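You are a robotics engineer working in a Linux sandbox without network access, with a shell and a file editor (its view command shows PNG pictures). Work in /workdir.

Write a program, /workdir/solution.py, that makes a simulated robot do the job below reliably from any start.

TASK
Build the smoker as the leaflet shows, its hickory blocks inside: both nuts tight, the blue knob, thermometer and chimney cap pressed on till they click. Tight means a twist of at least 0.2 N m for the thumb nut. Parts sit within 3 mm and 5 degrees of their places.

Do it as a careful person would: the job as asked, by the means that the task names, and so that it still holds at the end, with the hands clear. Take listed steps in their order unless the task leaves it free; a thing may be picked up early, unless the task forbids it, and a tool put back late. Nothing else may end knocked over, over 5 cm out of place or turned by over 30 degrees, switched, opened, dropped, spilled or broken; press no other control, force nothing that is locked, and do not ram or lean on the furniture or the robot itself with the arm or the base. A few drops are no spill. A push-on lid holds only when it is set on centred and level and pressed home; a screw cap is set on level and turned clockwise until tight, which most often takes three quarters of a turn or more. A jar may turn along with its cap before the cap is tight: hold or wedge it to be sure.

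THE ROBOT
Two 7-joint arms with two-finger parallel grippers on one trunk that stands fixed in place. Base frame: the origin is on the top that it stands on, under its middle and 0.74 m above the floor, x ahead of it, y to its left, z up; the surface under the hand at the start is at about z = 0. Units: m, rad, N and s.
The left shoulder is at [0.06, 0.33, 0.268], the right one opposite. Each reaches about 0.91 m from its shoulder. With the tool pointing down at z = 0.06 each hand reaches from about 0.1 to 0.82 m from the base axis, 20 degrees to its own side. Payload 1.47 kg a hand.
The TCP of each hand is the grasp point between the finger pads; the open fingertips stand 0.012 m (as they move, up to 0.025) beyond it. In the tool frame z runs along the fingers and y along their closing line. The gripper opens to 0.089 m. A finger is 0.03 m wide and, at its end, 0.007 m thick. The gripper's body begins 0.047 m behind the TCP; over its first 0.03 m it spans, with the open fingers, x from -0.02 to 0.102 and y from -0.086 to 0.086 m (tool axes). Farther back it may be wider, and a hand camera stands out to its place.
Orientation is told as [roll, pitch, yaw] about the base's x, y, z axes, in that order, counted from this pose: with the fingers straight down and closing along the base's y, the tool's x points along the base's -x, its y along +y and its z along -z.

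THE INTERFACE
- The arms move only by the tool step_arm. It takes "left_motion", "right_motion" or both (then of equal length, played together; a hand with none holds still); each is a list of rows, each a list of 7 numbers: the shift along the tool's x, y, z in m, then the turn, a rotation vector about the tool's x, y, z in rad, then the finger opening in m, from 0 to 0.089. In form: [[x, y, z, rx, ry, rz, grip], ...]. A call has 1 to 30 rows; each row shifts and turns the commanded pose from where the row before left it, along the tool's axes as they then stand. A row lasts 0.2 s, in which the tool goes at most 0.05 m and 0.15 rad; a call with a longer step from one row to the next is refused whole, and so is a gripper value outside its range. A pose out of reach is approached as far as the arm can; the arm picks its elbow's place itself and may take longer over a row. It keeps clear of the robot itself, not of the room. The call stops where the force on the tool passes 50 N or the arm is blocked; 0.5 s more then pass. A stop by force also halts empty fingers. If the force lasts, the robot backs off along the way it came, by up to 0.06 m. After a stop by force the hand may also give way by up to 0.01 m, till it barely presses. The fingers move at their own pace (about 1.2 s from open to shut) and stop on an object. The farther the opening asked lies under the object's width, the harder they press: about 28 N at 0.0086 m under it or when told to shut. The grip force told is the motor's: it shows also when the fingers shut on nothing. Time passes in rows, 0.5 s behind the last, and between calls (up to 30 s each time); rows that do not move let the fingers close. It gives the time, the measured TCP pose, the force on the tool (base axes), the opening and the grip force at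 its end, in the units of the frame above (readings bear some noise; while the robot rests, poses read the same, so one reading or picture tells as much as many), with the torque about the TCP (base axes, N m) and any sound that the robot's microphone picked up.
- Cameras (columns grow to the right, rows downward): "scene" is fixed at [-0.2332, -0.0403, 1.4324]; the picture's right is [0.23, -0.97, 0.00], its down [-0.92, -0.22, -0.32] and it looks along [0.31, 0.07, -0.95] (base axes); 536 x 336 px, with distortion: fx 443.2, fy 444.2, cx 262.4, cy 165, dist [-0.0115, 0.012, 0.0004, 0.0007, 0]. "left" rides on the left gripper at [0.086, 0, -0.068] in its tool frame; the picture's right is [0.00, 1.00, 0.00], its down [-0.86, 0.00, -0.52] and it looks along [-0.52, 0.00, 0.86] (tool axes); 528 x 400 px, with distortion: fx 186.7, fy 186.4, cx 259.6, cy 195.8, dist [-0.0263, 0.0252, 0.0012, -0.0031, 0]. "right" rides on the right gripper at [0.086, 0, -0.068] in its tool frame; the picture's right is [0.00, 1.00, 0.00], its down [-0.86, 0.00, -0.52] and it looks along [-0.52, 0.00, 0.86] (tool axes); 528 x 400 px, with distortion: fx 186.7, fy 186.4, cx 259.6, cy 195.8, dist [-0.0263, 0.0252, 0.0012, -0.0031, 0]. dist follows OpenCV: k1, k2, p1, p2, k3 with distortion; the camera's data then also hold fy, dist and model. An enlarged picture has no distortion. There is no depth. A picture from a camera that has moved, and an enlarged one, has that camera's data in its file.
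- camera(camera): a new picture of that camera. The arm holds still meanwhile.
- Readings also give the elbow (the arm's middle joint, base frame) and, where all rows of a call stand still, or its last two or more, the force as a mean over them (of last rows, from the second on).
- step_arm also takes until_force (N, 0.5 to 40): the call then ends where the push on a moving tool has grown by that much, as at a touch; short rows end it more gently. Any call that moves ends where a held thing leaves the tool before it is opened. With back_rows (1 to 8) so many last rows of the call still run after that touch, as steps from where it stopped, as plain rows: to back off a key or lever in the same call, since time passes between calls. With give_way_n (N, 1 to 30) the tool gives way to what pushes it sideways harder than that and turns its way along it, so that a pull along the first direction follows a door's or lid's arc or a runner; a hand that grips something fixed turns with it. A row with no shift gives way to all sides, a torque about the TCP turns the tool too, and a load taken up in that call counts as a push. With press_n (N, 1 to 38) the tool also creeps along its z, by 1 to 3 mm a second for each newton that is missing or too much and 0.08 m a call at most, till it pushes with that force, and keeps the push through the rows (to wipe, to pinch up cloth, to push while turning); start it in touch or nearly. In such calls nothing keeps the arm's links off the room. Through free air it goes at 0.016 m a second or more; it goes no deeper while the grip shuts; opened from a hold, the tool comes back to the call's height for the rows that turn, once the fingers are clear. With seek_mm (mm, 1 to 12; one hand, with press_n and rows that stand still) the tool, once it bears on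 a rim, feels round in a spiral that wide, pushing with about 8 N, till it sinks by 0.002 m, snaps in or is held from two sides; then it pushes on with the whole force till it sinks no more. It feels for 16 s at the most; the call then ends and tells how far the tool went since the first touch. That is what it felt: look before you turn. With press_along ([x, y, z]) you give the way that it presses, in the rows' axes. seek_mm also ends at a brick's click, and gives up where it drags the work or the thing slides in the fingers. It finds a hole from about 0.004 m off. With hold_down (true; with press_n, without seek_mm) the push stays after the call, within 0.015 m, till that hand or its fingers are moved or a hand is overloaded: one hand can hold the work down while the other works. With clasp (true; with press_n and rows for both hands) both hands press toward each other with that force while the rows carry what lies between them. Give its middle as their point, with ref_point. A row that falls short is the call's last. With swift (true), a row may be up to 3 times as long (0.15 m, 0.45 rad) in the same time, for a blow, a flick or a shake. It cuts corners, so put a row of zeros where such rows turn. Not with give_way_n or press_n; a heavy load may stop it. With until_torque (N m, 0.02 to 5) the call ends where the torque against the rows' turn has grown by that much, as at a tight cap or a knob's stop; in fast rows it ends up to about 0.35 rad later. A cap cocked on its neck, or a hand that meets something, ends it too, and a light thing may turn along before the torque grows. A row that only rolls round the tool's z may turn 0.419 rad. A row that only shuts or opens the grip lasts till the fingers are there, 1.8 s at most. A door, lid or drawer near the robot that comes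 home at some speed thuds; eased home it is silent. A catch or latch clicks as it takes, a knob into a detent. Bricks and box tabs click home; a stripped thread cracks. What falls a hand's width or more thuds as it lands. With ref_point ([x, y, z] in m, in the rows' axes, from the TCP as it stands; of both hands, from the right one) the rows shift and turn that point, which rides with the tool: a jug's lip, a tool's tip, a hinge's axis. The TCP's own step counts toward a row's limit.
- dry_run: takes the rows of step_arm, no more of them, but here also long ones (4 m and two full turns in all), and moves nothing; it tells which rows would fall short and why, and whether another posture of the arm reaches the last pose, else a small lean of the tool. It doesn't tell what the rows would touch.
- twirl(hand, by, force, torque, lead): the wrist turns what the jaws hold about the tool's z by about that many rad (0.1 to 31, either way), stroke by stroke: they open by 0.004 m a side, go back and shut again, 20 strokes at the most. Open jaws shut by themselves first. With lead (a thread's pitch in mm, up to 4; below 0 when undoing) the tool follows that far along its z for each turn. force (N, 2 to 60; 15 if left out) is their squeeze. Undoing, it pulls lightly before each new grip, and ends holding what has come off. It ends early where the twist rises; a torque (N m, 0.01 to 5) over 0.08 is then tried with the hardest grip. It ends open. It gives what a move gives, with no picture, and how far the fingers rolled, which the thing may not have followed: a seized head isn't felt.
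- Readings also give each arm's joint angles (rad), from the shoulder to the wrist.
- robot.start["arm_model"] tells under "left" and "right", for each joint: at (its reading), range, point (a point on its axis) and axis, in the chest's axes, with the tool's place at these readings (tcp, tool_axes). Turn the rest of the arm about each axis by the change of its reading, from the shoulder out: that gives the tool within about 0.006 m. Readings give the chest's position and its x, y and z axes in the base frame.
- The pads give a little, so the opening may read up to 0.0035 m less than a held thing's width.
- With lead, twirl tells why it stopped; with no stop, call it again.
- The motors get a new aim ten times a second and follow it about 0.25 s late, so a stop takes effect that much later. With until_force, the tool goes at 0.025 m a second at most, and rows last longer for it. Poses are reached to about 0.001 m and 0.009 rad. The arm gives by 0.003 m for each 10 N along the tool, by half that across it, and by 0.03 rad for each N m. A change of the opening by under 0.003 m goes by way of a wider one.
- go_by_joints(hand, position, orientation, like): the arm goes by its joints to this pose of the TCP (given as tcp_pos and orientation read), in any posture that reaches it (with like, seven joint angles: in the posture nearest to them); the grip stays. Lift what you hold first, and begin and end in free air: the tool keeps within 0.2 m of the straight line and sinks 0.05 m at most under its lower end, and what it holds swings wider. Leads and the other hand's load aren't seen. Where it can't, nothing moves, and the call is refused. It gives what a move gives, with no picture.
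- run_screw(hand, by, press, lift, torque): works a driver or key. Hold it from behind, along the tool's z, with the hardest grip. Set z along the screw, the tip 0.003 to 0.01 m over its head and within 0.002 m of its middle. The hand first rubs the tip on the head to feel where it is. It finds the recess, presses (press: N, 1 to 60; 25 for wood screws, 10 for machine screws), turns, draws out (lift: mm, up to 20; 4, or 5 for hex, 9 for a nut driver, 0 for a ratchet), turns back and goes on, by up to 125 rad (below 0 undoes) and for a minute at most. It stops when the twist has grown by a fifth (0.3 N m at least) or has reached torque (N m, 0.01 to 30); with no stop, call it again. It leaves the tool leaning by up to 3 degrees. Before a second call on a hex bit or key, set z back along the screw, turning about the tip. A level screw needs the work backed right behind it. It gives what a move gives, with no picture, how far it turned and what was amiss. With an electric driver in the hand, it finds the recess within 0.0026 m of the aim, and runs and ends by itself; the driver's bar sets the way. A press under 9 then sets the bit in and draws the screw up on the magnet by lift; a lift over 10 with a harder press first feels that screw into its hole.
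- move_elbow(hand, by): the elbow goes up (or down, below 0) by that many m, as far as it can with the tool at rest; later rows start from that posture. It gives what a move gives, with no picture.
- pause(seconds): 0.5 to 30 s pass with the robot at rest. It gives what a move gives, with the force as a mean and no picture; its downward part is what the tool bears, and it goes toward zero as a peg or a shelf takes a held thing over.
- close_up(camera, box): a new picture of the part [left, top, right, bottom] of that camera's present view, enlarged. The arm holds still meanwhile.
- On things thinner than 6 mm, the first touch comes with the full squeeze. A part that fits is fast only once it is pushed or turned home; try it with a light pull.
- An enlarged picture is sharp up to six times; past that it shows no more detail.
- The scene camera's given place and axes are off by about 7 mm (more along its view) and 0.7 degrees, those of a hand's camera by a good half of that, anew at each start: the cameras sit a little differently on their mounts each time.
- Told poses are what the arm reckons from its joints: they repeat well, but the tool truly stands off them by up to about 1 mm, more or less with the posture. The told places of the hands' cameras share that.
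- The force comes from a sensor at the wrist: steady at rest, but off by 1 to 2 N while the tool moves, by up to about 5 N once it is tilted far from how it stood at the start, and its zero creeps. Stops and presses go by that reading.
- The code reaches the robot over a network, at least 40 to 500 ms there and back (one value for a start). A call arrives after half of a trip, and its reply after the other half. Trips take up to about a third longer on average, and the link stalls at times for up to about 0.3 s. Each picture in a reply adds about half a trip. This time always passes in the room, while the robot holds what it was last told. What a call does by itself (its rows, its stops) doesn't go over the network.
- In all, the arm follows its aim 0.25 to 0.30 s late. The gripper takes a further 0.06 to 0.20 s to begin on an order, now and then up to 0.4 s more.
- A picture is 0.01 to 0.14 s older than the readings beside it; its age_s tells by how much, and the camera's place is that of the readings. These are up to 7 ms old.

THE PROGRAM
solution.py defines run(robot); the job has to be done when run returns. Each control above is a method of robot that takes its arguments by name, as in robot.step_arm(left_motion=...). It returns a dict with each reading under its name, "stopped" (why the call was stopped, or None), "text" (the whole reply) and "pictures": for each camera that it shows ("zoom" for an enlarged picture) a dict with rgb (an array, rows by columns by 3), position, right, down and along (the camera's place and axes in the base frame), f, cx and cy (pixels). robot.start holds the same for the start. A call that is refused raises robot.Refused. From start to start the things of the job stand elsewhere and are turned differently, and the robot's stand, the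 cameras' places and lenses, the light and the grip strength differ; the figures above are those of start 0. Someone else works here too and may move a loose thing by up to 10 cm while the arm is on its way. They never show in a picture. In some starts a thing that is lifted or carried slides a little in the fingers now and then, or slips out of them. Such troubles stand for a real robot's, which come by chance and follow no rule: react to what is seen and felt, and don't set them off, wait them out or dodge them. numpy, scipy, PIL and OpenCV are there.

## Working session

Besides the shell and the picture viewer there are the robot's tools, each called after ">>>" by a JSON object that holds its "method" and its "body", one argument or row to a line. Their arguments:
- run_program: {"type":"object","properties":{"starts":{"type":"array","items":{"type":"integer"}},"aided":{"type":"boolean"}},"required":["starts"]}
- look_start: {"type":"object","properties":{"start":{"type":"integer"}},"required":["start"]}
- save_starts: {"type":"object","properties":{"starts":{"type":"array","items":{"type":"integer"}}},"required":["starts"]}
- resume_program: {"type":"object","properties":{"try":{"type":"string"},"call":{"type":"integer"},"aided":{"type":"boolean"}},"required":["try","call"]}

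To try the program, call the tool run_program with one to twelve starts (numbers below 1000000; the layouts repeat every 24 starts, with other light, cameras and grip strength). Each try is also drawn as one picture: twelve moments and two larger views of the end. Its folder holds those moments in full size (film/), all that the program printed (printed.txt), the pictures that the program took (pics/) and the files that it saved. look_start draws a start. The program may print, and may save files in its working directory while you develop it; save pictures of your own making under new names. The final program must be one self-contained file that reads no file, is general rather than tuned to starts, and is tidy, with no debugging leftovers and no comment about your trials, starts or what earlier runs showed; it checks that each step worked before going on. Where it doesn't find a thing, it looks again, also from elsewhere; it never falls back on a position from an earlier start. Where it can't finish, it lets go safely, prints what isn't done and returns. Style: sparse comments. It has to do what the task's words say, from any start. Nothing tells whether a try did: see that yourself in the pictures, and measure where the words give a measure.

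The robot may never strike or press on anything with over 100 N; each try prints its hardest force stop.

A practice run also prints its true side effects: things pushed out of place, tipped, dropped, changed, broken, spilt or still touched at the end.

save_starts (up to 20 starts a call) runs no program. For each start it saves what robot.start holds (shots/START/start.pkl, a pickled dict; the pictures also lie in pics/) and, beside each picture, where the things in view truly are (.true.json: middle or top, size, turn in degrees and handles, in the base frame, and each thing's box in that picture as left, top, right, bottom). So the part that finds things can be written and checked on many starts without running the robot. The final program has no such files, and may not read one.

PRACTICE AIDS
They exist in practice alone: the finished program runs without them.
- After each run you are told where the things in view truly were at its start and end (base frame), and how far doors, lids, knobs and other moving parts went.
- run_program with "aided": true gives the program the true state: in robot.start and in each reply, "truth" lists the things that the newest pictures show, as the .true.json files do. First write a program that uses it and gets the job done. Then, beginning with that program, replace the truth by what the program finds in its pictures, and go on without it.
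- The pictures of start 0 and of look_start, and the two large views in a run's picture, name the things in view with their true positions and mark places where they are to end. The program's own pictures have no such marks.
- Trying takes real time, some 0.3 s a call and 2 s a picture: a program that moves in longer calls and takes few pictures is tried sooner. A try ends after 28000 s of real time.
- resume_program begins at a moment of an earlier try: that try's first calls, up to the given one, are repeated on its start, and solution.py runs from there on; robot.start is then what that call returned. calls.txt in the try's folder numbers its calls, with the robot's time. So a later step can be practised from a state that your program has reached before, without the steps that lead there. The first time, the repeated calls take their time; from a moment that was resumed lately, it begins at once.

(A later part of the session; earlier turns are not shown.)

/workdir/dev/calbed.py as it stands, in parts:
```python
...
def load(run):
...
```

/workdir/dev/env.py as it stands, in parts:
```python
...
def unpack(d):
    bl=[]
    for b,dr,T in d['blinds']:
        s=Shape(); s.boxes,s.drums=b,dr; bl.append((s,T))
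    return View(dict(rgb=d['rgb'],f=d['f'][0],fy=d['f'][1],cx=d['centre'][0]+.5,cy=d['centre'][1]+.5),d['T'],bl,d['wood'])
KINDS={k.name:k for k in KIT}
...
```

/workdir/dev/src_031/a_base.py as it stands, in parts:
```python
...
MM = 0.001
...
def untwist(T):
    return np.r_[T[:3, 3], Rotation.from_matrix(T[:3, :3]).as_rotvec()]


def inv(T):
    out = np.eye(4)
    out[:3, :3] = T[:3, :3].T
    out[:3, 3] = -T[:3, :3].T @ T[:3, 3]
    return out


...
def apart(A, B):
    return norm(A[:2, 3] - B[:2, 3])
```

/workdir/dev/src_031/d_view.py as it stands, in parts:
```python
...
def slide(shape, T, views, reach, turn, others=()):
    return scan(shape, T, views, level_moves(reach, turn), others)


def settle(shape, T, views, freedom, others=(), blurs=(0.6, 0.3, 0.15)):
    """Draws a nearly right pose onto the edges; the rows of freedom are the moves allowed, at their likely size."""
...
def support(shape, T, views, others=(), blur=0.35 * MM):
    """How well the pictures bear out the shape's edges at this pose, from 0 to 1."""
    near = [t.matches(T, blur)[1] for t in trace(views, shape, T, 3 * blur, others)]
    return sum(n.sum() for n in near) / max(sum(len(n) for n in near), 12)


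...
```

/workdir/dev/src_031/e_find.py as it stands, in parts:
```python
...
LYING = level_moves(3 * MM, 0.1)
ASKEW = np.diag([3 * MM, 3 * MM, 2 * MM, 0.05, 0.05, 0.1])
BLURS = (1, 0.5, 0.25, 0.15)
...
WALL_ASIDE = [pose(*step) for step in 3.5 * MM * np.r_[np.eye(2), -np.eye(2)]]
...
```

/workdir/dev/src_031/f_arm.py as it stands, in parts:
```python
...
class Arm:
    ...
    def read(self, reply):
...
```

```bash
cd /workdir && cat src/f_arm.py
```

```text
# ---------------------------------------------------------------- the arms

MOUNT = twist([0.0865, 0, -0.068, -0.4255, -0.4255, 1.5285])
PILLAR = Shape().barrel(128, 0, 12).barrel(96, 0, 320).solid(70, 60, 0, 45, x=-75)
SHORT = "it fell short"
MAST = (Shape().barrel(120, 0, 1500), pose(x=-0.075))


def tip_depth(width):
    return np.sqrt(0.055 ** 2 - (width / 2 - 0.008) ** 2) - 0.0294


@lru_cache(maxsize=None)
def gripper(width_mm):
    """The gripper's shape in the tool frame, and points on it."""
    s, tip, half = Shape(), tip_depth(width_mm * MM) / MM, width_mm / 2
    for side in (-1, 1):
        for across, thick, start, end in ((31, 7.5, 0, 40), (16, 14, 8, 40), (30, 20, 40, 55), (30, 36, 50, 65),
                                          (30, 53, 60, 85)):
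            s.solid(across, thick, tip - end, tip - start, y=side * (half + thick / 2))
    s.solid(50, 104, -100, -47, x=5).solid(76, 104, -190, -100).solid(25, 34, -122, -82, x=-45)
    camera = Shape().solid(38, 32, -100, -62, x=91).solid(35, 32, -125, -90, x=55)
    return s, np.vstack([s.skin(), camera.skin()])


class Chain:
    """An arm's kinematics."""

    def __init__(self, model, chest):
        self.rest, self.limits = np.array(model["at"]), np.array(model["range"]).T
        self.points = apply(chest, model["point"])
        axes = np.array(model["axis"]) @ chest[:3, :3].T
        self.axes = axes / norm(axes)[:, None]
        self.tool = chest @ twist([*model["tcp"], *Rotation.from_matrix(np.transpose(model["tool_axes"])).as_rotvec()])
        self.shoulder = self.points[0]

    def forward(self, q):
        """The tool's pose, and the points and axes of the joints."""
        T, points, axes = np.eye(4), [], []
        for point, axis, angle in zip(self.points, self.axes, q - self.rest):
            points.append(apply(T, point))
            axes.append(T[:3, :3] @ axis)
            turn = twist([0, 0, 0, *(axis * angle)])
            turn[:3, 3] = point - turn[:3, :3] @ point
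            T = T @ turn
        return T @ self.tool, np.array(points), np.array(axes)

    def solve(self, T):
        """The posture that reaches this pose with the elbow straight up, or None."""
        wrist = apply(T, [0, 0, -0.25]) - self.shoulder
        bearing, sense = np.arctan2(wrist[1], wrist[0]), self.axes[0, 2]
        if norm(wrist) > 0.74:
            return None
        q = np.array([sense * bearing, 0, 0, 2, 0, 1.2, wrap(sense * (bearing - yaw_of(T)))])
        for _ in range(25):
            now, points, axes = self.forward(q)
            error = np.r_[T[:3, 3] - now[:3, 3], cv2.Rodrigues(T[:3, :3] @ now[:3, :3].T)[0].ravel()]
            if norm(error) < 2e-4:
                q[6] = wrap(q[6])
                return q if self.room(q) > 0.03 else None
            J = np.delete(np.c_[np.cross(axes, now[:3, 3] - points), axes].T, 2, 1)
            step = np.linalg.solve(J.T @ J + 1e-5 * np.eye(6), J.T @ error)
            q += np.insert(step, 2, 0) / max(1, 2 * abs(step).max())
        return None

    def eased(self, T):
        """The pose moved to where the hand has room to turn: at half reach, and not far round to the side."""
        bearing = np.arctan2(*(T[:2, 3] - self.shoulder[:2])[::-1])
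        easy = np.clip(bearing, -1.0, 1.0)
        return pose(*self.shoulder[:2], 0, easy) @ pose(0.36, yaw=-bearing) @ pose(*-T[:2, 3]) @ T

    def room(self, q):
        """How far (rad) the posture is from the joints' limits and from the stretched arm."""
        return min((q - self.limits[0]).min(), (self.limits[1] - q).min(), (q[3] - 0.55) / 2)

    def off_pillars(self, T):
        """How far the hand is from the zones that the robot keeps free around its pillars and its trunk."""
        hand = apply(T, [[0, 0.044, -0.004], [0, -0.044, -0.004], [0.08, 0, -0.072]])
        beside = np.c_[hand[:, 0] - self.shoulder[0], abs(hand[:, 1]) - abs(self.shoulder[1]), hand[:, 2]]
        return np.min([norm(beside[:, :2]) - 0.096, norm(beside - [0.007, 0, 0.064]) - 0.102,
                       norm(hand - [0, 0, 0.048]) - 0.073])

    def off_other_arm(self, q):
        """Roughly how far the forearm and the hand are from the zone kept free around the other shoulder."""
        bones = self.bones(q)
        away = norm(bones[:, :2] - self.shoulder[:2] * [1, -1])
        return min(away[:16].min() - 0.175, away[16:][bones[16:, 2] > 0.11].min(initial=1) - 0.145)

    def bones(self, q):
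        """Points along the arm, from near the elbow to the fingers and the camera."""
        T, points, _ = self.forward(q)
        stops = [(points[1] + points[3]) / 2, points[3], points[5], points[6], T[:3, 3], apply(T, MOUNT[:3, 3])]
        return np.vstack([np.linspace(a, b, 5) for a, b in zip(stops, stops[1:])])

    def underside(self, q):
        """Points under and ahead of the forearm and the wrist."""
        bones = self.bones(q)[7:15]
        return np.vstack([bones + [0, 0, -0.06], bones + [0.05, 0, -0.035]])


class Arm:
    def __init__(self, robot, side):
        self.robot, self.side, self.outward = robot, side, 1 if side == "left" else -1
        chest = pose(*robot.start["chest position"])
        chest[:3, :3] = np.transpose(robot.start["chest axes"])
        self.chain = Chain(robot.start["arm_model"][side], chest)
        self.lens = robot.start["pictures"][side]
        self.heard = ""
        self.read(robot.start)
        self.aim, self.opening = self.T, WIDEST
        self.shift, self.correction, self.mount, self.wood = np.eye(4), np.eye(4), MOUNT, None
        self.sittings, self.setbacks = [], []
        self.calibrated = False
        self.load = self.carry = self.hold = self.evidence = None

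    def read(self, reply):
        self.T = pose(*reply[self.side + "_tcp_pos"])
        self.T[:3, :3] = Rotation.from_euler("xyz", reply[self.side + "_orientation"]).as_matrix() @ DOWN[:3, :3]
        self.q = np.array(reply[self.side + "_joint angles"])
        self.width = reply[self.side + "_grip_width"]
        self.force = np.array(reply[self.side + "_contact_force"])
        self.stopped, self.text = reply["stopped"], reply["text"]
        self.heard += " ".join(line for line in self.text.splitlines() if line.startswith("heard"))

    def holds(self):
        width = self.carry.grip.width
        return max(width - 3.7 * MM, 1.2 * MM) < self.width < width + 2.5 * MM

    def load_pose(self):
        return self.T @ self.hold

    def bulk(self):
        """Points on the gripper and its load, in the tool frame."""
        points = gripper(round(self.width / MM))[1]
        return np.vstack([points, apply(self.hold, self.load.shape.skin())]) if self.load else points

    def rows(self, moves, **options):
        rows = [[*map(float, move), float(self.opening)] for move in moves]
        self.read(self.robot.step_arm(**{self.side + "_motion": rows}, **options))

    def can_glide(self, *poses):
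        rows = [[*untwist(inv(a) @ b).tolist(), float(self.opening)] for a, b in zip((self.aim, *poses), poses)]
        verdict = self.robot.dry_run(**{self.side + "_motion": rows})["text"]
        if "fall short" in verdict: log("DRY", verdict[:500])  #D
        return "fall short" not in verdict

    def glide(self, T, pace=0.025, **options):
        """Goes straight to a pose; tells whether it got there."""
        whole = untwist(inv(self.aim) @ T)
        n = min(int(max(norm(whole[:3]) / pace, norm(whole[3:]) / 0.1)) + 1, 30)
        self.rows([np.r_[whole[:3] @ twist(whole * k / n)[:3, :3], whole[3:]] / n for k in range(n)], **options)
        if not self.stopped and norm(self.T[:3, 3] - T[:3, 3]) > 5 * MM + 0.5 * MM * options.get("until_force", 0):
            self.stopped = SHORT
        if self.stopped:
            gone = apply(inv(self.aim), self.T[:3, 3]) @ whole[:3] / (whole[:3] @ whole[:3] + 1e-12)
            T = self.aim @ twist(whole * gone) if "until_force" in options else self.T
        self.aim = T
        return not self.stopped

    def hop(self, T, may_split=True):
        """Goes to a pose by the joints; tells whether it got there."""
        posture = self.chain.solve(T)
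        if posture is None:
            raise Trouble("a pose is out of reach")
        angles = Rotation.from_matrix((T @ DOWN)[:3, :3]).as_euler("xyz")
        try:
            self.read(self.robot.go_by_joints(hand=self.side, position=T[:3, 3].tolist(), orientation=angles.tolist(),
                                              like=posture.tolist()))
        except self.robot.Refused as refusal:
            log_refusal(self, T, refusal)  #D
            if not may_split:
                raise Trouble(f"the {self.side} arm found no way") from refusal
            halfway = self.chain.forward((self.q + posture) / 2)[0]
            return self.hop(at_height(halfway, max(halfway[2, 3], T[2, 3]) + 0.04), False) and self.hop(T, False)
        self.aim = self.T if self.stopped else T
        return not self.stopped

    def seek(self):
        self.rows(np.zeros((5, 6)), press_n=8, seek_mm=3, press_along=(-self.T[2, :3]).tolist())
        self.aim = self.T

    def jiggle(self):
        """Circles outward and back with a light push downward."""
        turn = np.linspace(0, 8 * PI, 29)
        radius = 2.5 * MM * np.sin(turn / 8)
        path = np.c_[radius * np.cos(turn), radius * np.sin(turn), 0 * turn] @ self.aim[:3, :3]
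        self.rows(np.diff(np.c_[path, 0 * path], axis=0), press_n=3, press_along=(-self.T[2, :3]).tolist())
        self.aim = self.T

    def twirl(self, by, **options):
        self.read(self.robot.twirl(hand=self.side, by=by, **options))
        self.aim = self.T

    def fingers(self, opening):
        self.opening = min(opening, WIDEST)
        self.rows(np.zeros((2, 6)))

    def correct_camera(self, correction):
        """Takes on a correction of the camera's pose, and ties that pose to the tool's readings."""
        levers = np.vstack([np.c_[-np.eye(2), tool[:2, :3]] for tool, _ in self.sittings])
        offsets = np.concatenate([(camera - tool @ MOUNT)[:2, 3] for tool, camera in self.sittings])
        self.shift = pose(*np.linalg.lstsq(levers[:, :4], offsets, rcond=None)[0][:2])
        told = np.mean([untwist(inv(tool) @ self.shift @ camera) for tool, camera in self.sittings], 0)
        self.correction, self.mount, self.calibrated = correction, twist(told) @ correction, True

    def view(self, box, blinds):
        picture = self.robot.close_up(camera=self.side, box=[int(edge) for edge in box])["pictures"]["zoom"]
        axes = Rotation.from_matrix(np.c_[picture["right"], picture["down"], picture["along"]])
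        T = self.shift @ twist([*picture["position"], *axes.as_rotvec()]) @ self.correction
        if self.calibrated:
            self.T = T @ inv(self.mount)
        else:
            self.sittings.append((self.T, T))
        return View(picture, T, [(gripper(round(self.width / MM))[0], self.T), *blinds], self.wood)

    def view_of(self, points, blinds, margin=8 * MM):
        """An enlarged picture of these points."""
        lens, size = self.lens, np.array(self.lens["rgb"].shape[1::-1])
        seen = apply(inv(self.T @ self.mount), points)
        depth = np.maximum(seen[:, 2:], 0.02)
        uv, rim = seen[:, :2] / depth * lens["f"] + [lens["cx"], lens["cy"]], margin * lens["f"] / depth
        low, high = np.clip((uv - rim).min(0), 0, size), np.clip((uv + rim).max(0), 0, size)
        half = size / 2 * max(((high - low) / size).max(), 0.17)
        middle = np.clip((low + high) / 2, half, size - half)
        return self.view([*(middle - half), *(middle + half)], blinds)
```

```bash
cd /workdir && cat src/g_table.py; cat dev/hooks.py | head -150
```

```text
# ---------------------------------------------------------------- what stands where

OVERHANG = 0.015


class Table:
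    """The parts, the robot's own pillars, and hills that stand in for everything that is not bare table."""

    LOW, HIGH, CELL = np.array([-0.12, -0.96]), np.array([0.78, 0.96]), 6 * MM

    def __init__(self, arms):
        self.fixtures = [MAST] + [(PILLAR, pose(*arm.chain.shoulder[:2])) for arm in arms]
        self.loose, self.smoker = [], []
        cells = np.indices(np.rint((self.HIGH - self.LOW) / self.CELL).astype(int))
        self.spots = self.LOW + (np.moveaxis(cells, 0, -1) + 0.5) * self.CELL
        self.hills = np.where(self.spots[..., 0] > 0.62, 0.3, 0.1)
        self.bare, self.inland = np.zeros(self.hills.shape, bool), np.zeros(self.hills.shape)

    def solids(self, but=None):
        return [(thing.shape, thing.T) for thing in self.loose + self.smoker if thing is not but]

    def whole(self, base):
        """The shape of the smoker as far as it is built, in the frame of one of its parts."""
        whole = Shape()
        for part in self.smoker:
            whole.add(part.shape, apply(inv(base.T), part.T[:3, 3]))
        return whole

    def move_smoker(self, move):
        for part in self.smoker:
            part.T = move @ part.T

    def missing(self):
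        known = [thing.kind for thing in self.loose + self.smoker]
        return [kind for kind in KIT if known.count(kind) < kind.count]

    def bears(self, thing):
        """Whether the thing lies on the table, with bare top on most sides."""
        turn = np.arange(16) * PI / 8
        around = thing.middle() * [1, 1, 0] + (thing.kind.radius + 0.015) * np.c_[np.cos(turn), np.sin(turn), 0 * turn]
        return (self.inland[self.cells(around)] > -0.035).mean() > 0.6

    def enter(self, sightings):
        """Takes in the surest sightings; a sure one replaces what was thought to lie there."""
        fresh = []
        for score, new in 2 * sorted(sightings, key=lambda sighting: -sighting[0]):
            if score < 0.76 or not self.bears(new) or any(new.meets(other) for other in fresh + self.smoker):
                continue
            others = [old for old in self.loose if not new.meets(old)]
            wanted = sum(other.kind is new.kind for other in others + self.smoker) < new.kind.count
            if wanted and (score > 1 or others == self.loose):
                self.loose = others
                (self.smoker if new.kind is FIREBOX else self.loose).append(new)
                fresh.append(new)

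    def fallen(self, kind, views, low, high):
        """How a fallen part may lie in these bounds, on the table or on another part; the likeliest first."""
        def vacant(places):
            gaps = self.gaps(places + [0, 0, 6 * MM])
            return (gaps > 3.5 * MM) & np.where(places[:, 2] > 0, gaps < 9 * MM, self.inland[self.cells(places)] > 0)

        charts = [Chart(views, low, high, 0, vacant, self.solids())]
        for part in self.loose + self.smoker:
            place, radius = part.T[:2, 3], part.kind.radius
            if part.kind.large and (np.clip(place, low, high) == place).all():
                floor = part.T[2, 3] + np.median(part.kind.face[:, 2])
                charts.append(Chart(views, place - radius, place + radius, floor, vacant, self.solids()))
        found = [sighting for chart in charts for rest in kind.rests() for sighting in chart.sightings(kind, rest)]
        log_fallen(found)  #D
        return [new for score, new in sorted(found, key=lambda sighting: -sighting[0]) if score > 0.55]

    def map_out(self, views):
        points, size = np.c_[self.spots.reshape(-1, 2), np.zeros(self.hills.size)], self.hills.shape
        for view in views:
            wooden = view.wooden(points.reshape(*size, 3)) & view.shows(points).reshape(size)
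            self.bare |= ndimage.binary_opening(wooden, np.ones((3, 3)))
        for shape, T in self.solids() + self.fixtures:
            self.bare |= ndimage.binary_fill_holes(shape.gaps(apply(inv(T), points)).reshape(size) < 15 * MM)
        patches, _ = ndimage.label(ndimage.median_filter(self.bare, 3))
        top = patches == np.argmax(np.bincount(patches.ravel())[1:]) + 1
        self.inland = (ndimage.distance_transform_edt(top) - ndimage.distance_transform_edt(~top)) * self.CELL
        depth = ndimage.distance_transform_edt(self.inland < OVERHANG, sampling=(1, 2.5)) * self.CELL
        self.hills = np.where(depth > 0, np.clip(0.02 + 2 * depth, 0.06, 0.3), 0)

    def cells(self, points):
        cells = ((points[:, :2] - self.LOW) / self.CELL).astype(int)
        return tuple(np.clip(cells, 0, np.array(self.hills.shape) - 1).T)

    def over_hills(self, points):
        hills = self.hills[self.cells(points)]
        return np.where(hills > 0, points[:, 2] - hills, 1)

    def gaps(self, points, but=None, enough=0.05):
        """Each point's distance from the parts, and from the margin that the robot keeps around itself."""
        gaps = np.full(len(points), enough)
        for solids, margin in ((self.solids(but), 0), (self.fixtures, 0.015)):
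            for shape, T in solids:
                near = norm(points[:, :2] - T[:2, 3]) < shape.reach() + enough + margin
                near &= points[:, 2] < T[2, 3] + shape.top() + enough + margin
                if near.any():
                    gaps[near] = np.minimum(gaps[near], shape.gaps(apply(inv(T), points[near])) - margin)
        return gaps

    def hidden(self, thing, T, eye):
        """The share of a part at this pose that other things hide from an eye."""
        points = apply(T, thing.shape.points[::5])
        hidden = np.zeros(len(points), bool)
        for shape, place in self.solids(thing) + self.fixtures:
            if apart(place, T) < shape.reach() + 0.12:
                hidden |= shape.hides(apply(inv(place), points), apply(inv(place), eye), MM)
        return hidden.mean()

    def free_spots(self, thing):
        spots = self.spots[::5, ::5][self.inland[::5, ::5] > thing.kind.radius + 0.05]
        room = thing.kind.radius + 0.025
        outside = [norm(spots - part.T[:2, 3]) > 0.06 for part in self.loose if part.kind is BODY and part is not thing]
        return spots[np.all([self.gaps(np.c_[spots, np.zeros(len(spots))], thing, room) >= room, *outside], 0)]


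class Carry:
    """Who takes a part how, from which of its like poses to which."""

    def __init__(self, arm, grip, lean):
        self.arm, self.grip, self.lean, self.tool = arm, grip, lean, grip.tool(lean)
        self.cost = grip.cost + abs(lean) * 3 + lean ** 2 * 12
        self.opening = grip.width + 5 * MM
        self.source = self.target = None

    def strain(self, table, thing, T):
        """How awkward it is to have the hand on the part at this pose."""
        tool, chain = T @ self.tool, self.arm.chain
        q = chain.solve(tool)
        if q is None or chain.solve(backed(raised(tool, 0.03), 0.07)) is None:
            return np.inf
        hand = gripper(round(self.opening / MM))[1]
        points = apply(tool, hand)
        room = min(chain.off_other_arm(q), *(4 * chain.off_pillars(backed(tool, back)) for back in (0, 0.03, 0.07)))
        if room < -0.015 or points[hand[:, 2] < -0.03, 2].min() < 6 * MM:
            return np.inf
        if tool[2, 2] > -0.99:
            points = np.vstack([points, *(apply(backed(tool, back), hand[::3]) for back in (0.035, 0.07))])
        gap = table.gaps(points, thing, 12 * MM).min() / MM
        into_hills = -table.over_hills(np.vstack([points, chain.underside(q)])).min()
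        setbacks = sum(2 + 10 / (1 + norm(untwist(inv(failed) @ tool) * np.repeat([150, 8], 3)))
                       for failed in self.arm.setbacks if apart(failed, tool) < 0.07)
        hidden = table.hidden(thing, T, apply(tool, MOUNT[:3, 3]))
        return (setbacks + 8 * hidden ** 2 + (12 - gap) ** 2 / 30 + 8 * max(1.5 - gap, 0) + 0.1 * abs(q[6])
                + np.clip(into_hills / 0.01, 0, 20) + 8 * max(0.25 - chain.room(q), 0)
                + 30 * max(0.07 - room, 0) + 300 * max(0.016 - room, 0))

    def widen(self, table, thing, T):
        """Chooses the opening: as wide as the neighbours of the part allow."""
        for spare in (10, 8, 6, 4.5):
            self.opening = self.grip.width + spare * MM
            if table.gaps(apply(T @ self.tool, gripper(round(self.opening / MM))[1]), thing).min() > 2 * MM:
                break
        return self.opening

    def easiest(self, table, thing, T, turns=None):
        return cheapest((self.strain(table, thing, T @ turn), T @ turn) for turn in turns or thing.kind.turns)


TOO_HARD = 60
ALL_ROUND = [pose(yaw=yaw) for yaw in np.arange(12) * PI / 6]


def handy_spots(table, thing, arms):
    def trouble(spot):
        stretch = sum(abs(norm(spot - arm.chain.shoulder[:2]) - 0.4) for arm in arms)
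        astray = max(0.25 - spot[0], 0) + max(abs(spot[1] - table.smoker[0].T[1, 3]) - 0.3, 0)
        return stretch + 0.3 * norm(spot - thing.T[:2, 3]) + 2 * astray

    return sorted(table.free_spots(thing), key=trouble)


def plan(table, arms, thing, seat, upright):
    """The easiest carry to the seat, or else to a free spot from which the seat can be reached; and which it is."""
    if thing.tipped():
        return plan_righting(table, arms, thing), False
    picks, places, best = [], [], (TOO_HARD, None)
    for lean in np.radians([0, 10, -10, 20, -20, 30, -30, 40, -40, 50, -50]):
        for carry in (Carry(arm, grip, lean) for arm in arms for grip in thing.kind.grips):
            if carry.cost > best[0]:
                continue
            pick, carry.source = carry.easiest(table, thing, thing.T)
            place, carry.target = (np.inf, None) if upright and lean else carry.easiest(table, thing, seat)
            picks.append((carry.cost + pick, carry))
            places.append((carry.cost + place, carry))
            best = cheapest([best, (carry.cost + pick + place, carry)])
    (pick, first), (place, second) = cheapest(picks), cheapest(places)
    relay = (np.inf, None)
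    if pick + place + 4 < best[0]:
        for spot in handy_spots(table, thing, (first.arm, second.arm))[:40:2]:
            down, T = first.easiest(table, thing, pose(*spot), ALL_ROUND)
            relay = cheapest([relay, (down + second.easiest(table, thing, T)[0], T)])
            if relay[0] < 3:
                break
    if pick + place + max(relay[0], 4) >= best[0]:
        return best[1], True
    first.target = relay[1]
    return first, False


def plan_righting(table, arms, thing):
    """A carry that takes a tipped part with the hand leaning one way, and sets it down leaning the other way."""
    skin, middle, top = thing.shape.skin(), thing.middle(), thing.T[:3, 2]
    floor, picks = max(apply(thing.T, skin)[:, 2].min() + 2 * MM, middle[2] - 11 * MM, 2 * MM), []
    for heading in ALL_ROUND if top[2] < -0.97 else [pose(yaw=np.arctan2(top[1], top[0]))]:
        lying = inv(pose(*middle[:2]) @ heading) @ thing.T
        across = np.ptp(apply(lying, skin)[:, 1])
        width = cheapest((abs(grip.width - across), grip.width) for grip in thing.kind.grips)[1]
        for arm, side, lean in product(arms, (1, -1), (-0.4, 0, 0.2, 0.4, 0.55, 0.7, 0.85)):
            carry = Carry(arm, Grip(width / MM, floor / MM, np.arccos(side)), side * lean)
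            carry.tool, carry.source = inv(lying) @ carry.tool, thing.T
            wanted = min(tilt_of(thing.T), 1.3)
            roll = min(wanted, lean + 0.75)
            rolled = twist([0, 0, 0, 0, -roll, 0]) @ raised(lying, -middle[2])
            cost = carry.strain(table, thing, thing.T) + 12 * (wanted - roll) + 4 * abs(lean - 0.4 * roll)
            picks.append((cost, carry, raised(rolled, -apply(rolled, skin)[:, 2].min())))
    best = (TOO_HARD, None, None)
    for cost, carry, rolled in sorted(picks, key=lambda pick: pick[0])[:12]:
        for spot in handy_spots(table, thing, [carry.arm])[:40:4]:
            if best[0] > cost + 2:
                places = (pose(*spot) @ turn @ rolled for turn in ALL_ROUND)
                best = cheapest([best, *((cost + carry.strain(table, thing, T), carry, T) for T in places)])
    _, carry, target = best
    if carry:
        carry.target = target
    return carry


def viewpoints(table, arms, thing):
    """An arm and poses of its tool, the easiest first, from which its camera sees a part well."""
    over = Grip(30, 55 + 0.5 * thing.kind.radius / MM)
    stand_in, options = Thing(thing.kind, pose(*thing.middle())), []
    for arm, lean, turn in product(arms, (0, 0.45, -0.45, -0.7), ALL_ROUND):
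        carry, T = Carry(arm, over, lean), stand_in.T @ turn
        options.append((carry.cost + carry.strain(table, stand_in, T), arm, T @ carry.tool))
    options.sort(key=lambda option: option[0])
    best = options[0][1]
    return best, [T for strain, arm, T in options if arm is best and strain < 15]


import pickle, time, os, re
from PIL import Image
np.set_printoptions(suppress=True, linewidth=250, precision=2)
DEV = dict(n=0, calls=0, t=0.0, t0=time.time(), job=None)
OPT = eval(open('/workdir/dev/opt.txt').read())
def log(*a):
    print('[%d %.0f %.0f]' % (DEV['calls'], DEV['t'], time.time() - DEV['t0']), *[np.round(x, 1) if isinstance(x, np.ndarray) and abs(x).max(initial=0) > 2 else round(float(x), 3) if isinstance(x, (float, np.floating)) else x for x in a], file=open('log.txt', 'a'))
def said(arm):
    return [l.replace("the force on the tool changed by as much as was asked; the commanded pose now lies on the row's line, as far along as the tool got", 'F') for l in arm.text.split('\n') if l and not l.startswith(('left', 'right', 'chest', 'time', 'head pan'))]
class Counting:
    def __init__(s, r): s.r = r; s.start = r.start; s.Refused = r.Refused
    def __getattr__(s, n):
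        def f(**k):
            DEV['calls'] += 1
            r = getattr(s.r, n)(**k); DEV['t'] = r.get('time_s', DEV['t'])
            if n in ('step_arm', 'go_by_joints') and (re.search('thud|crack|slid|left the', r['text']) or r['stopped'] and not ('until_force' in k or 'press_n' in k)): log('NOTE', [l for l in r['text'].split('\n') if l and not l.startswith(('left', 'right', 'chest', 'time', 'head pan'))])
            return r
        return f
def overlay(v, items, scale=1):
    im = v.rgb.copy()
    for shape, T in items:
        for t in trace([v], shape, T, 0.001):
            uv = v.project(apply(T, t.points))[0]; n = t.matches(T, 0.00035)[1]
            for q, k in zip(uv, n): cv2.circle(im, (int(q[0] * 16), int(q[1] * 16)), 16, (0, 255, 0) if k > 0.4 else (255, 0, 255), -1, cv2.LINE_AA, 4)
    return im
def pack(v): return dict(rgb=v.rgb, f=v.f, centre=v.centre, T=v.T, wood=v.wood, blinds=[(s.boxes, s.drums, T) for s, T in v.blinds])
def log_route(job, arm, best, points):
    c = arm.chain; Ts = [c.forward(q)[0] for q in best[2]]
    r = np.array([min(job.table.gaps(apply(T, points), arm.load, 0.03).min() for T in Ts), min(job.table.over_hills(np.vstack([apply(T, points), c.underside(q)])).min() for T, q in zip(Ts, best[2])), min(map(c.off_pillars, Ts)), min(map(c.off_other_arm, best[2]))])
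    if (r < [0.012, -0.035, 0, 0.01]).any(): log('route gap/hills/pillar/other', arm.side, r / MM, best[0], len(best[1]))
def log_views(views):
    DEV['n'] += 1
    pickle.dump([pack(v) for v in views], open('views%03d.pkl' % DEV['n'], 'wb'))
    if views: Image.fromarray(np.hstack([v.rgb for v in views])).save('views%03d.jpg' % DEV['n'], quality=90)
def log_refusal(arm, T, refusal):
    log('REFUSED', arm.side, refusal, 'from', untwist(arm.T @ DOWN) / MM, 'to', untwist(T @ DOWN) / MM, [a.q.round(2).tolist() for a in DEV['job'].arms], arm.chain.solve(T).round(2).tolist())
def log_fit(tag, thing, T, views, *more):
    DEV['n'] += 1; name = 'fit%03d_%s_%s' % (DEV['n'], tag, thing.kind.name.replace(' ', '_'))
    log(' ', name, untwist(inv(thing.T) @ T) / MM, 'sup', support(thing.shape, T, views), *(more or ('col', off_colour(thing.kind, T, views))))
    Image.fromarray(overlay(views[-1], [(thing.shape, T)])).save(name + '.jpg', quality=90)
    pickle.dump(dict(views=[pack(v) for v in views], T0=thing.T, T=T, kind=thing.kind.name, arms=[(a.side, a.T, a.width, a.hold if a.load else None) for a in DEV['job'].arms]), open(name + '.pkl', 'wb'))
def log_search(job, sightings):
    things = job.table.loose + job.table.smoker
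    log('search', ' '.join('%s %.2f' % (t.kind.name, s) for s, t in sightings if t in things), '| rest', ' '.join('%s %.2f' % (t.kind.name, s) for s, t in sorted(sightings, key=lambda x: -x[0]) if t not in things and s > 0.7 and not any(o.covers(t) or t.covers(o) for o in things)), '| missing', [k.name for k in job.table.missing()])
def log_fallen(found):
    log('fallen', ' | '.join('%.2f (%.0f %.0f %.0f) %.0f' % (s, *t.middle() / MM, np.degrees(tilt_of(t.T))) for s, t in sorted(found, key=lambda x: -x[0])[:6]))
def log_close(thing, fits, T, views):
    DEV['n'] += 1; name = 'close%03d_%s' % (DEV['n'], thing.kind.name.replace(' ', '_'))
    log('CLOSE', name, apply(T, thing.kind.middle) / MM, 'tilt', np.degrees(tilt_of(T)), 'sup', support(thing.shape, T, views), 'hue', off_hue(thing.kind, T, views), len(views), [(round(np.degrees(tilt_of(f))), round(evidence(thing.shape, f, views))) for f in fits])
    if views: Image.fromarray(np.hstack([overlay(v, [(thing.shape, T)]) for v in views])).save(name + '.jpg', quality=90)
    pickle.dump(dict(views=[pack(v) for v in views], T0=thing.T, T=T, fits=fits, kind=thing.kind.name), open(name + '.pkl', 'wb'))
def drop_hook(job, arm, at_seat=False):
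    n = len(job.table.smoker) - 1; d = OPT.get('drop', {}).get(n)
    if not d or (d[0] == 'seat') != at_seat: return
    del OPT['drop'][n]
    if at_seat: arm.glide(pose(*d[1:]) @ arm.aim)
    else:
        x, y, z, lean = d
        if x is None: x, y = handy_spots(job.table, arm.load, [arm])[0]
        c = Carry(arm, arm.carry.grip, lean); T = c.easiest(job.table, arm.load, pose(x, y, z), ALL_ROUND)[1]
        job.travel(arm, T @ c.tool)
    arm.fingers(arm.carry.opening); arm.fingers(0); log('EV dropped', arm.T[:3, 3] / MM); job.went(arm)
def log_explored(job, views):
    pickle.dump([pack(v) for v in views], open('survey.pkl', 'wb'))
def log_plan(job, thing, c, direct):
    log('PLAN', thing.kind.name, thing.T[:2, 3].round(3).tolist(), c.arm.side, 'lean', round(np.degrees(c.lean)), 'w', c.grip.width, 'direct' if direct else 'RELAY', c.strain(job.table, thing, c.source), c.strain(job.table, thing, c.target))
def step_hook(job):
    t = job.table; n = len(t.smoker) - 1
    pickle.dump(dict(calls=DEV['calls'], loose=[(x.kind.name, x.T) for x in t.loose], smoker=[(x.kind.name, x.T) for x in t.smoker], hills=t.hills, bare=t.bare,
                     arms=[{k: getattr(a, k) for k in ('aim', 'opening', 'shift', 'correction', 'mount', 'wood', 'calibrated')} for a in job.arms]), open('state%02d.pkl' % n, 'wb'))
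    log('STEP', n)
    if 'drill' in OPT: drill(job)
    if n >= OPT.get('stop', 99): raise SystemExit
def drill(job):
    for name, z, lean in OPT['drill']:
        kind = next(k for k in KIT if k.name == name); step = Step(kind, FIREBOX, 0, 0, 100); base = job.table.smoker[0]; state = []
        log('DRILL', name, z, lean)
        def fit(carry, thing, base, step):
            if state: return log('DRILL upright', name, untwist(thing.T) / MM, [k.name for k in job.table.missing()])
            OPT['drop'] = {len(job.table.smoker) - 1: (None, None, z, lean)}
            try: job.pick(carry, thing)
            finally: state.extend([1] * (not OPT['drop'])); OPT['drop'] = {}
        job.fit = fit
        for a in job.arms: a.setbacks.clear()
        try:
            if not any(job.attempt(job.next_part(kind, base), base, step) for _ in range(7)): log('DRILL FAILED', name)
        except Trouble as e: log('DRILL FAILED', e)
    raise SystemExit
def start_hook(job):
    DEV['job'] = job
    job.robot = Counting(job.robot)
    for a in job.arms: a.robot = job.robot
    if job.robot.start.get('time_s', 1) > 0.5:
        s = pickle.load(open(OPT['state'], 'rb')); K = {k.name: k for k in KIT}; t = job.table
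        t.loose = [Thing(K[n], T) for n, T in s['loose']]; t.smoker = [Thing(K[n], T) for n, T in s['smoker']]; t.bare = s['bare'].reshape(t.hills.shape); t.map_out([])
        for a, d in zip(job.arms, s['arms']): a.__dict__.update(d)
        job.explore = lambda: None; DEV['calls'] += s['calls'] + 1
    return job
plain_run = run
def run(robot):
    if robot.start.get('time_s', 1) > 0.5:
        first = pickle.load(open(os.path.dirname(OPT['state']) + '/first.pkl', 'rb'))
        robot.start = {**robot.pause(seconds=0.5), 'arm_model': first['arm_model'], 'pictures': first['pictures']}
    pickle.dump({k: robot.start[k] for k in ('arm_model', 'pictures')}, open('first.pkl', 'wb'))
    try: plain_run(robot)
    except SystemExit: pass
    except Exception:
        import traceback; log('CRASH', traceback.format_exc()); print('crashed')
```

```bash
cd /workdir && cat dev/env.py; cat dev/ed.py; ls dev
```

```text
import glob,sys,pickle,time
from PIL import Image
for _f in sorted(glob.glob('/workdir/src/*.py'))+['/workdir/dev/hooks.py']: exec(compile(open(_f).read(),_f,'exec'))
_g=open('/workdir/dev/geo.py').read()
exec(_g[_g.index('def joint'):])
def unpack(d):
    bl=[]
    for b,dr,T in d['blinds']:
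        s=Shape(); s.boxes,s.drums=b,dr; bl.append((s,T))
    return View(dict(rgb=d['rgb'],f=d['f'][0],fy=d['f'][1],cx=d['centre'][0]+.5,cy=d['centre'][1]+.5),d['T'],bl,d['wood'])
KINDS={k.name:k for k in KIT}
def tile(rows,f='/tmp/o.png'):
    rows=[np.hstack(r) for r in rows if len(r)]; w=max(r.shape[1] for r in rows)
    Image.fromarray(np.vstack([np.pad(r,((0,0),(0,w-r.shape[1]),(0,0))) for r in rows])).save(f)
def sub(f,a,b):
    import glob
    f=glob.glob('/workdir/src/'+f+'*')[0] if len(f)==1 else f
    s=open(f).read(); assert s.count(a)==1,(f,a,s.count(a)); open(f,'w').write(s.replace(a,b))
def between(f,a,b,new):
    import glob
    f=glob.glob('/workdir/src/'+f+'*')[0] if len(f)==1 else f
    s=open(f).read(); assert s.count(a)==1,(f,a,s.count(a)); i=s.index(a); j=s.index(b,i+1) if b else len(s); open(f,'w').write(s[:i]+new+s[j:])
__pycache__
all24
bears.py
build.sh
cal.pkl
cal0.pkl
cal0_cam.pkl
cal0_tool.pkl
calbed.py
ed.py
env.py
fallbed.py
findbed.py
geo.py
hills.py
hooks.py
lc
lg
lib0.py
lib1.py
loadbed.py
off.py
opt.txt
opt_drop1.txt
pan.py
pan2.py
pan3.py
planbed.py
probe.py
probe2.py
refit.py
sh.py
sheet.py
smokerbed.py
src_017
src_018
src_019
src_020
src_022
src_023
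src_026
src_030
src_031
sum.py
tomo.py
tr
undef.py
why.py
```

```bash
cd /workdir && cat > /tmp/lidtest.py <<'E'
exec(open('/workdir/dev/env.py').read())
import re
def meas(shape,T0,views,freedom):
    T = slide(shape, T0, views, 8*MM, 0.05)
    starts = [T0, T] + [T @ aside for aside in WALL_ASIDE]
    return max((settle(shape, s, views, freedom, blurs=BLURS) for s in starts), key=lambda fit: support(shape, fit, views) - 8 * apart(fit, T0))
for run in sorted(glob.glob('runs/03[01]_*')):
  for nm in ('lid','body'):
    fs=sorted(glob.glob(run+'/fit*_%s.pkl'%nm))
    i=[k for k,f in enumerate(fs) if 'measure' in f and k+2<len(fs) and 'load' in fs[k+1] and 'load' in fs[k+2]]
    if not i: continue
    i=i[0]
    d=[pickle.load(open(f,'rb')) for f in fs[i:i+3]]
    V=[[unpack(v) for v in x['views']] for x in d]
    shape=KINDS[nm].shape
    arm=[[a for a in x['arms'] if a[3] is not None][0] for x in d[1:]]
    out=[]
    for fr in (LYING,ASKEW):
        T=meas(shape,d[0]['T0'],V[0],fr)
        A=arm[0][1]
        # carry over the small tool shift
        T1=d[1]['T0']@inv(d[0]['T'])@T
        across = np.vstack([np.c_[MM * A[:3, :2].T, np.zeros((2, 3))], LYING[2] / 2])
        F=settle(shape,T1,V[1],across,blurs=BLURS)
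        hold=inv(A)@F
        T2=arm[1][1]@hold
        out.append((support(shape,T,V[0]),support(shape,F,V[1]),support(shape,T2,V[2]),untwist(inv(T1)@F)[[0,1,5]]/MM,F))
    print(run[5:],nm,' | '.join('%.2f %.2f %.2f %s'%(*o[:3],o[3].round(1)) for o in out),(untwist(inv(out[0][4])@out[1][4])/MM).round(1))
E
python3 /tmp/lidtest.py
```

```text
030_start121 lid 0.80 0.59 0.54 [ 0.1 -0.4  1.1] | 0.81 0.67 0.63 [ 0.1 -0.4  0.9] [ 0.   0.1  0.2 -0.4 -1.7  0.8]
030_start121 body 0.85 0.81 0.69 [-0.   0.  -0.7] | 0.87 0.84 0.69 [ 0.   0.  -1.9] [ 0.  -0.2 -0.1 -2.5 -0.5 -1.1]
030_start123 lid 0.75 0.65 0.65 [-0.3  0.2 -0.9] | 0.81 0.72 0.70 [-0.4  0.3 -0.4] [-0.   0.2  0.1  4.2 -4.6  2.6]
030_start123 body 0.71 0.74 0.42 [-0.5 -1.2 -0.4] | 0.84 0.85 0.48 [-0.5 -1.2  1.7] [-0.1  0.6  0.3  8.   2.2  2.4]
030_start124 lid 0.77 0.68 0.65 [ 0.4 -0.   0.2] | 0.78 0.72 0.71 [ 0.4  0.  -0.1] [-0.   0.2  0.2  2.7 -0.2  0.1]
030_start124 body 0.69 0.72 0.57 [0.6 0.4 0.8] | 0.80 0.78 0.49 [ 0.3  0.5 -3.5] [-0.3 -0.2  0.1 -4.6  2.9 -4.9]
030_start126 body 0.65 0.73 0.45 [-0.4 -0.   1.6] | 0.73 0.71 0.42 [-0.6 -0.1 -0.9] [-0.4 -0.3 -0.  -4.2  5.4 -4. ]
030_start133 lid 0.76 0.73 0.65 [-0.1  0.5 -0.5] | 0.82 0.78 0.70 [-0.   0.5 -0.2] [ 0.  -0.1  0.1 -7.1  0.2 -0.2]
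030_start133 body 0.54 0.71 0.49 [ 0.7  1.1 -9.1] | 0.81 0.78 0.45 [ 0.6  1.2 -8.4] [-0.3 -0.1  0.5 -7.2  3.6 -0.9]
030_start135 lid 0.74 0.53 0.52 [-0.1  0.1  0.7] | 0.79 0.67 0.63 [-0.1 -0.   1.3] [ 0.  -0.1  0.3 -2.2  2.3  0.2]
030_start135 body 0.80 0.86 0.47 [-0.  -0.2  2.2] | 0.82 0.85 0.46 [-0.1 -0.2  1.8] [ 0.   0.1  0.2 -1.  -0.3 -0.4]
030_start137 lid 0.69 0.51 0.45 [ 1.  -0.7 -1.1] | 0.76 0.57 0.52 [ 0.5 -0.6 -0.1] [-0.5  0.3  0.4  7.2  2.   1.2]
030_start137 body 0.58 0.63 0.56 [-0.7 -0.4 -1.1] | 0.72 0.63 0.52 [-0.4 -0.2 -3.7] [ 0.   0.5  0.9  0.1  4.8 -3.3]
030_start138 lid 0.73 0.61 0.55 [ 0.1 -0.2 -1.3] | 0.77 0.73 0.68 [-0.  -0.1 -1.2] [-0.1  0.2  0.4  1.  -1.6  0.6]
030_start138 body 0.66 0.76 0.56 [ 0.7 -0.4 -0.7] | 0.75 0.78 0.48 [ 0.5 -0.4  2.5] [-0.4  0.2  0.1  3.3  5.8  4.6]
030_start141 lid 0.71 0.49 0.34 [-0.6  0.   3.5] | 0.73 0.55 0.38 [-0.4  0.   2.9] [ 0.2  0.2  0.2  2.9 -2.7  0.6]
030_start141 body 0.65 0.72 0.56 [ 0.6  0.5 -3.3] | 0.77 0.79 0.51 [ 0.6  0.5 -2.1] [-0.3  0.1  0.3  2.9  5.2  2.6]
030_start143 lid 0.64 0.65 0.53 [-0.1 -0.   1.9] | 0.72 0.56 0.43 [-0.3 -0.2  2.6] [-0.2 -0.6 -0.4 -4.6 -2.5  2.7]
030_start143 body 0.55 0.68 0.36 [-0.4 -0.8 -0.9] | 0.67 0.68 0.38 [-0.4 -0.8  1.3] [ 0.5  0.8  1.1  7.4 -7.5  5.2]
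031_start120 lid 0.72 0.67 0.60 [0.6 0.1 0.4] | 0.74 0.68 0.61 [ 0.7  0.1 -0.4] [ 0.1  0.   0.   2.2  3.  -1.3]
031_start120 body 0.72 0.74 0.58 [0.1 0.7 2.4] | 0.78 0.78 0.53 [0.1 0.7 1.4] [ 0.1 -0.3  0.1 -5.8 -2.5 -1.1]
031_start122 lid 0.72 0.63 0.56 [-0.3 -0.3  0.3] | 0.75 0.70 0.60 [-0.3 -0.2  0.8] [-0.   0.2  0.2  4.3  0.9  0.4]
031_start122 body 0.72 0.82 0.49 [-0.6 -0.4 -0.4] | 0.77 0.76 0.43 [-1.1 -0.3 -2.6] [-0.4  0.1  0.2 -0.4  4.2 -2.9]
031_start125 lid 0.69 0.58 0.42 [ 0.3  0.5 -1.3] | 0.75 0.67 0.51 [ 0.3  0.4 -1.4] [ 0.  -0.3  0.3 -5.6 -2.  -1. ]
031_start125 body 0.75 0.85 0.40 [0.5 0.2 0.7] | 0.75 0.79 0.40 [0.4 0.1 0.6] [ 0.  -0.2  0.3 -0.9 -0.3 -0.4]
031_start127 lid 0.75 0.63 0.28 [-0.   1.   1.8] | 0.76 0.61 0.27 [0.  1.  1.9] [ 0.   0.  -0.   1.9  0.2  0. ]
031_start127 body 0.80 0.79 0.60 [-0.2  0.1  1.5] | 0.82 0.79 0.59 [-0.2  0.2  2. ] [-0.   0.2  0.2  1.5  0.9  0.3]
031_start128 lid 0.70 0.51 0.46 [-0.2  0.1 -0.1] | 0.74 0.69 0.68 [-0.2 -0.2  0.6] [-0.1 -0.   0.5  0.7 -1.3  2.4]
031_start128 body 0.79 0.83 0.54 [ 0.3 -0.3  3.8] | 0.85 0.79 0.49 [ 0.1 -0.2  2.4] [-0.1  0.   0.2 -1.7  1.3 -1.8]
031_start129 lid 0.61 0.58 0.53 [0.3 0.3 2.1] | 0.70 0.54 0.46 [0.5 0.1 2. ] [  0.4  -0.4  -0.5 -13.3  -7.6  -0.5]
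031_start129 body 0.72 0.78 0.51 [ 0.3 -0.1 -2. ] | 0.74 0.73 0.51 [ 0.1 -0.1 -0.1] [-0.4  0.1 -0.   1.   4.7  2.9]
031_start130 lid 0.69 0.53 0.21 [-0.2  0.6  0.1] | 0.75 0.66 0.20 [-0.1  0.6 -0.4] [ 0.2  0.1  0.3 -2.7  4.8 -2. ]
031_start130 body 0.70 0.76 0.48 [ 0.1  0.1 -0.7] | 0.80 0.77 0.48 [ 0.5  0.2 -1.7] [ 0.1  0.3 -0.5 -1.  -0.2 -1.2]
031_start131 lid 0.76 0.63 0.53 [ 0.4 -0.1  1.8] | 0.78 0.72 0.64 [ 0.4 -0.   1.9] [-0.   0.2  0.3  0.6  1.1 -0.4]
031_start131 body 0.83 0.82 0.54 [ 0.1 -0.4 -0.7] | 0.83 0.82 0.52 [ 0.1 -0.4 -1. ] [-0.1 -0.1 -0.1 -1.   1.7 -0.9]
031_start132 lid 0.71 0.59 0.54 [-0.1  0.3  0.7] | 0.75 0.69 0.62 [-0.1  0.3  0.4] [ 0.   0.1  0.3  2.   2.7 -0.8]
031_start132 body 0.80 0.72 0.57 [-0.2 -0.4 -1.8] | 0.84 0.77 0.56 [-0.3 -0.4 -0.1] [-0.   0.2  0.   3.4  0.1  1.5]
031_start134 lid 0.72 0.70 0.63 [ 0.3  0.2 -0.9] | 0.76 0.73 0.67 [ 0.4  0.2 -1.9] [ 0.1  0.1  0.2  2.7  4.3 -1.7]
031_start134 body 0.60 0.80 0.51 [0.5 0.2 2.6] | 0.79 0.78 0.47 [0.2 0.3 0.5] [-0.2  0.   0.5 -4.8  2.1 -3.1]
031_start136 lid 0.46 0.43 0.38 [ -1.6  -1.4 -12.7] | 0.71 0.62 0.55 [-0.8  0.1 -1.5] [  1.7   4.7   0.9 -14.1   2.8  10.7]
031_start136 body 0.64 0.72 0.58 [-0.9  0.3  2.8] | 0.85 0.83 0.54 [-1.1  0.4  0.2] [-0.3 -0.   0.4 -4.5  3.8 -3.8]
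031_start139 lid 0.73 0.54 0.50 [ 0.5 -0.1 -0.8] | 0.75 0.58 0.52 [ 0.6 -0.1 -0.9] [ 0.  -0.   0.1 -2.1  3.  -0.9]
031_start139 body 0.65 0.69 0.37 [-0.5  1.  -9. ] | 0.77 0.76 0.41 [-0.5  0.6 -8. ] [-0.3  0.2 -0.3  9.1  4.9  2.5]
```

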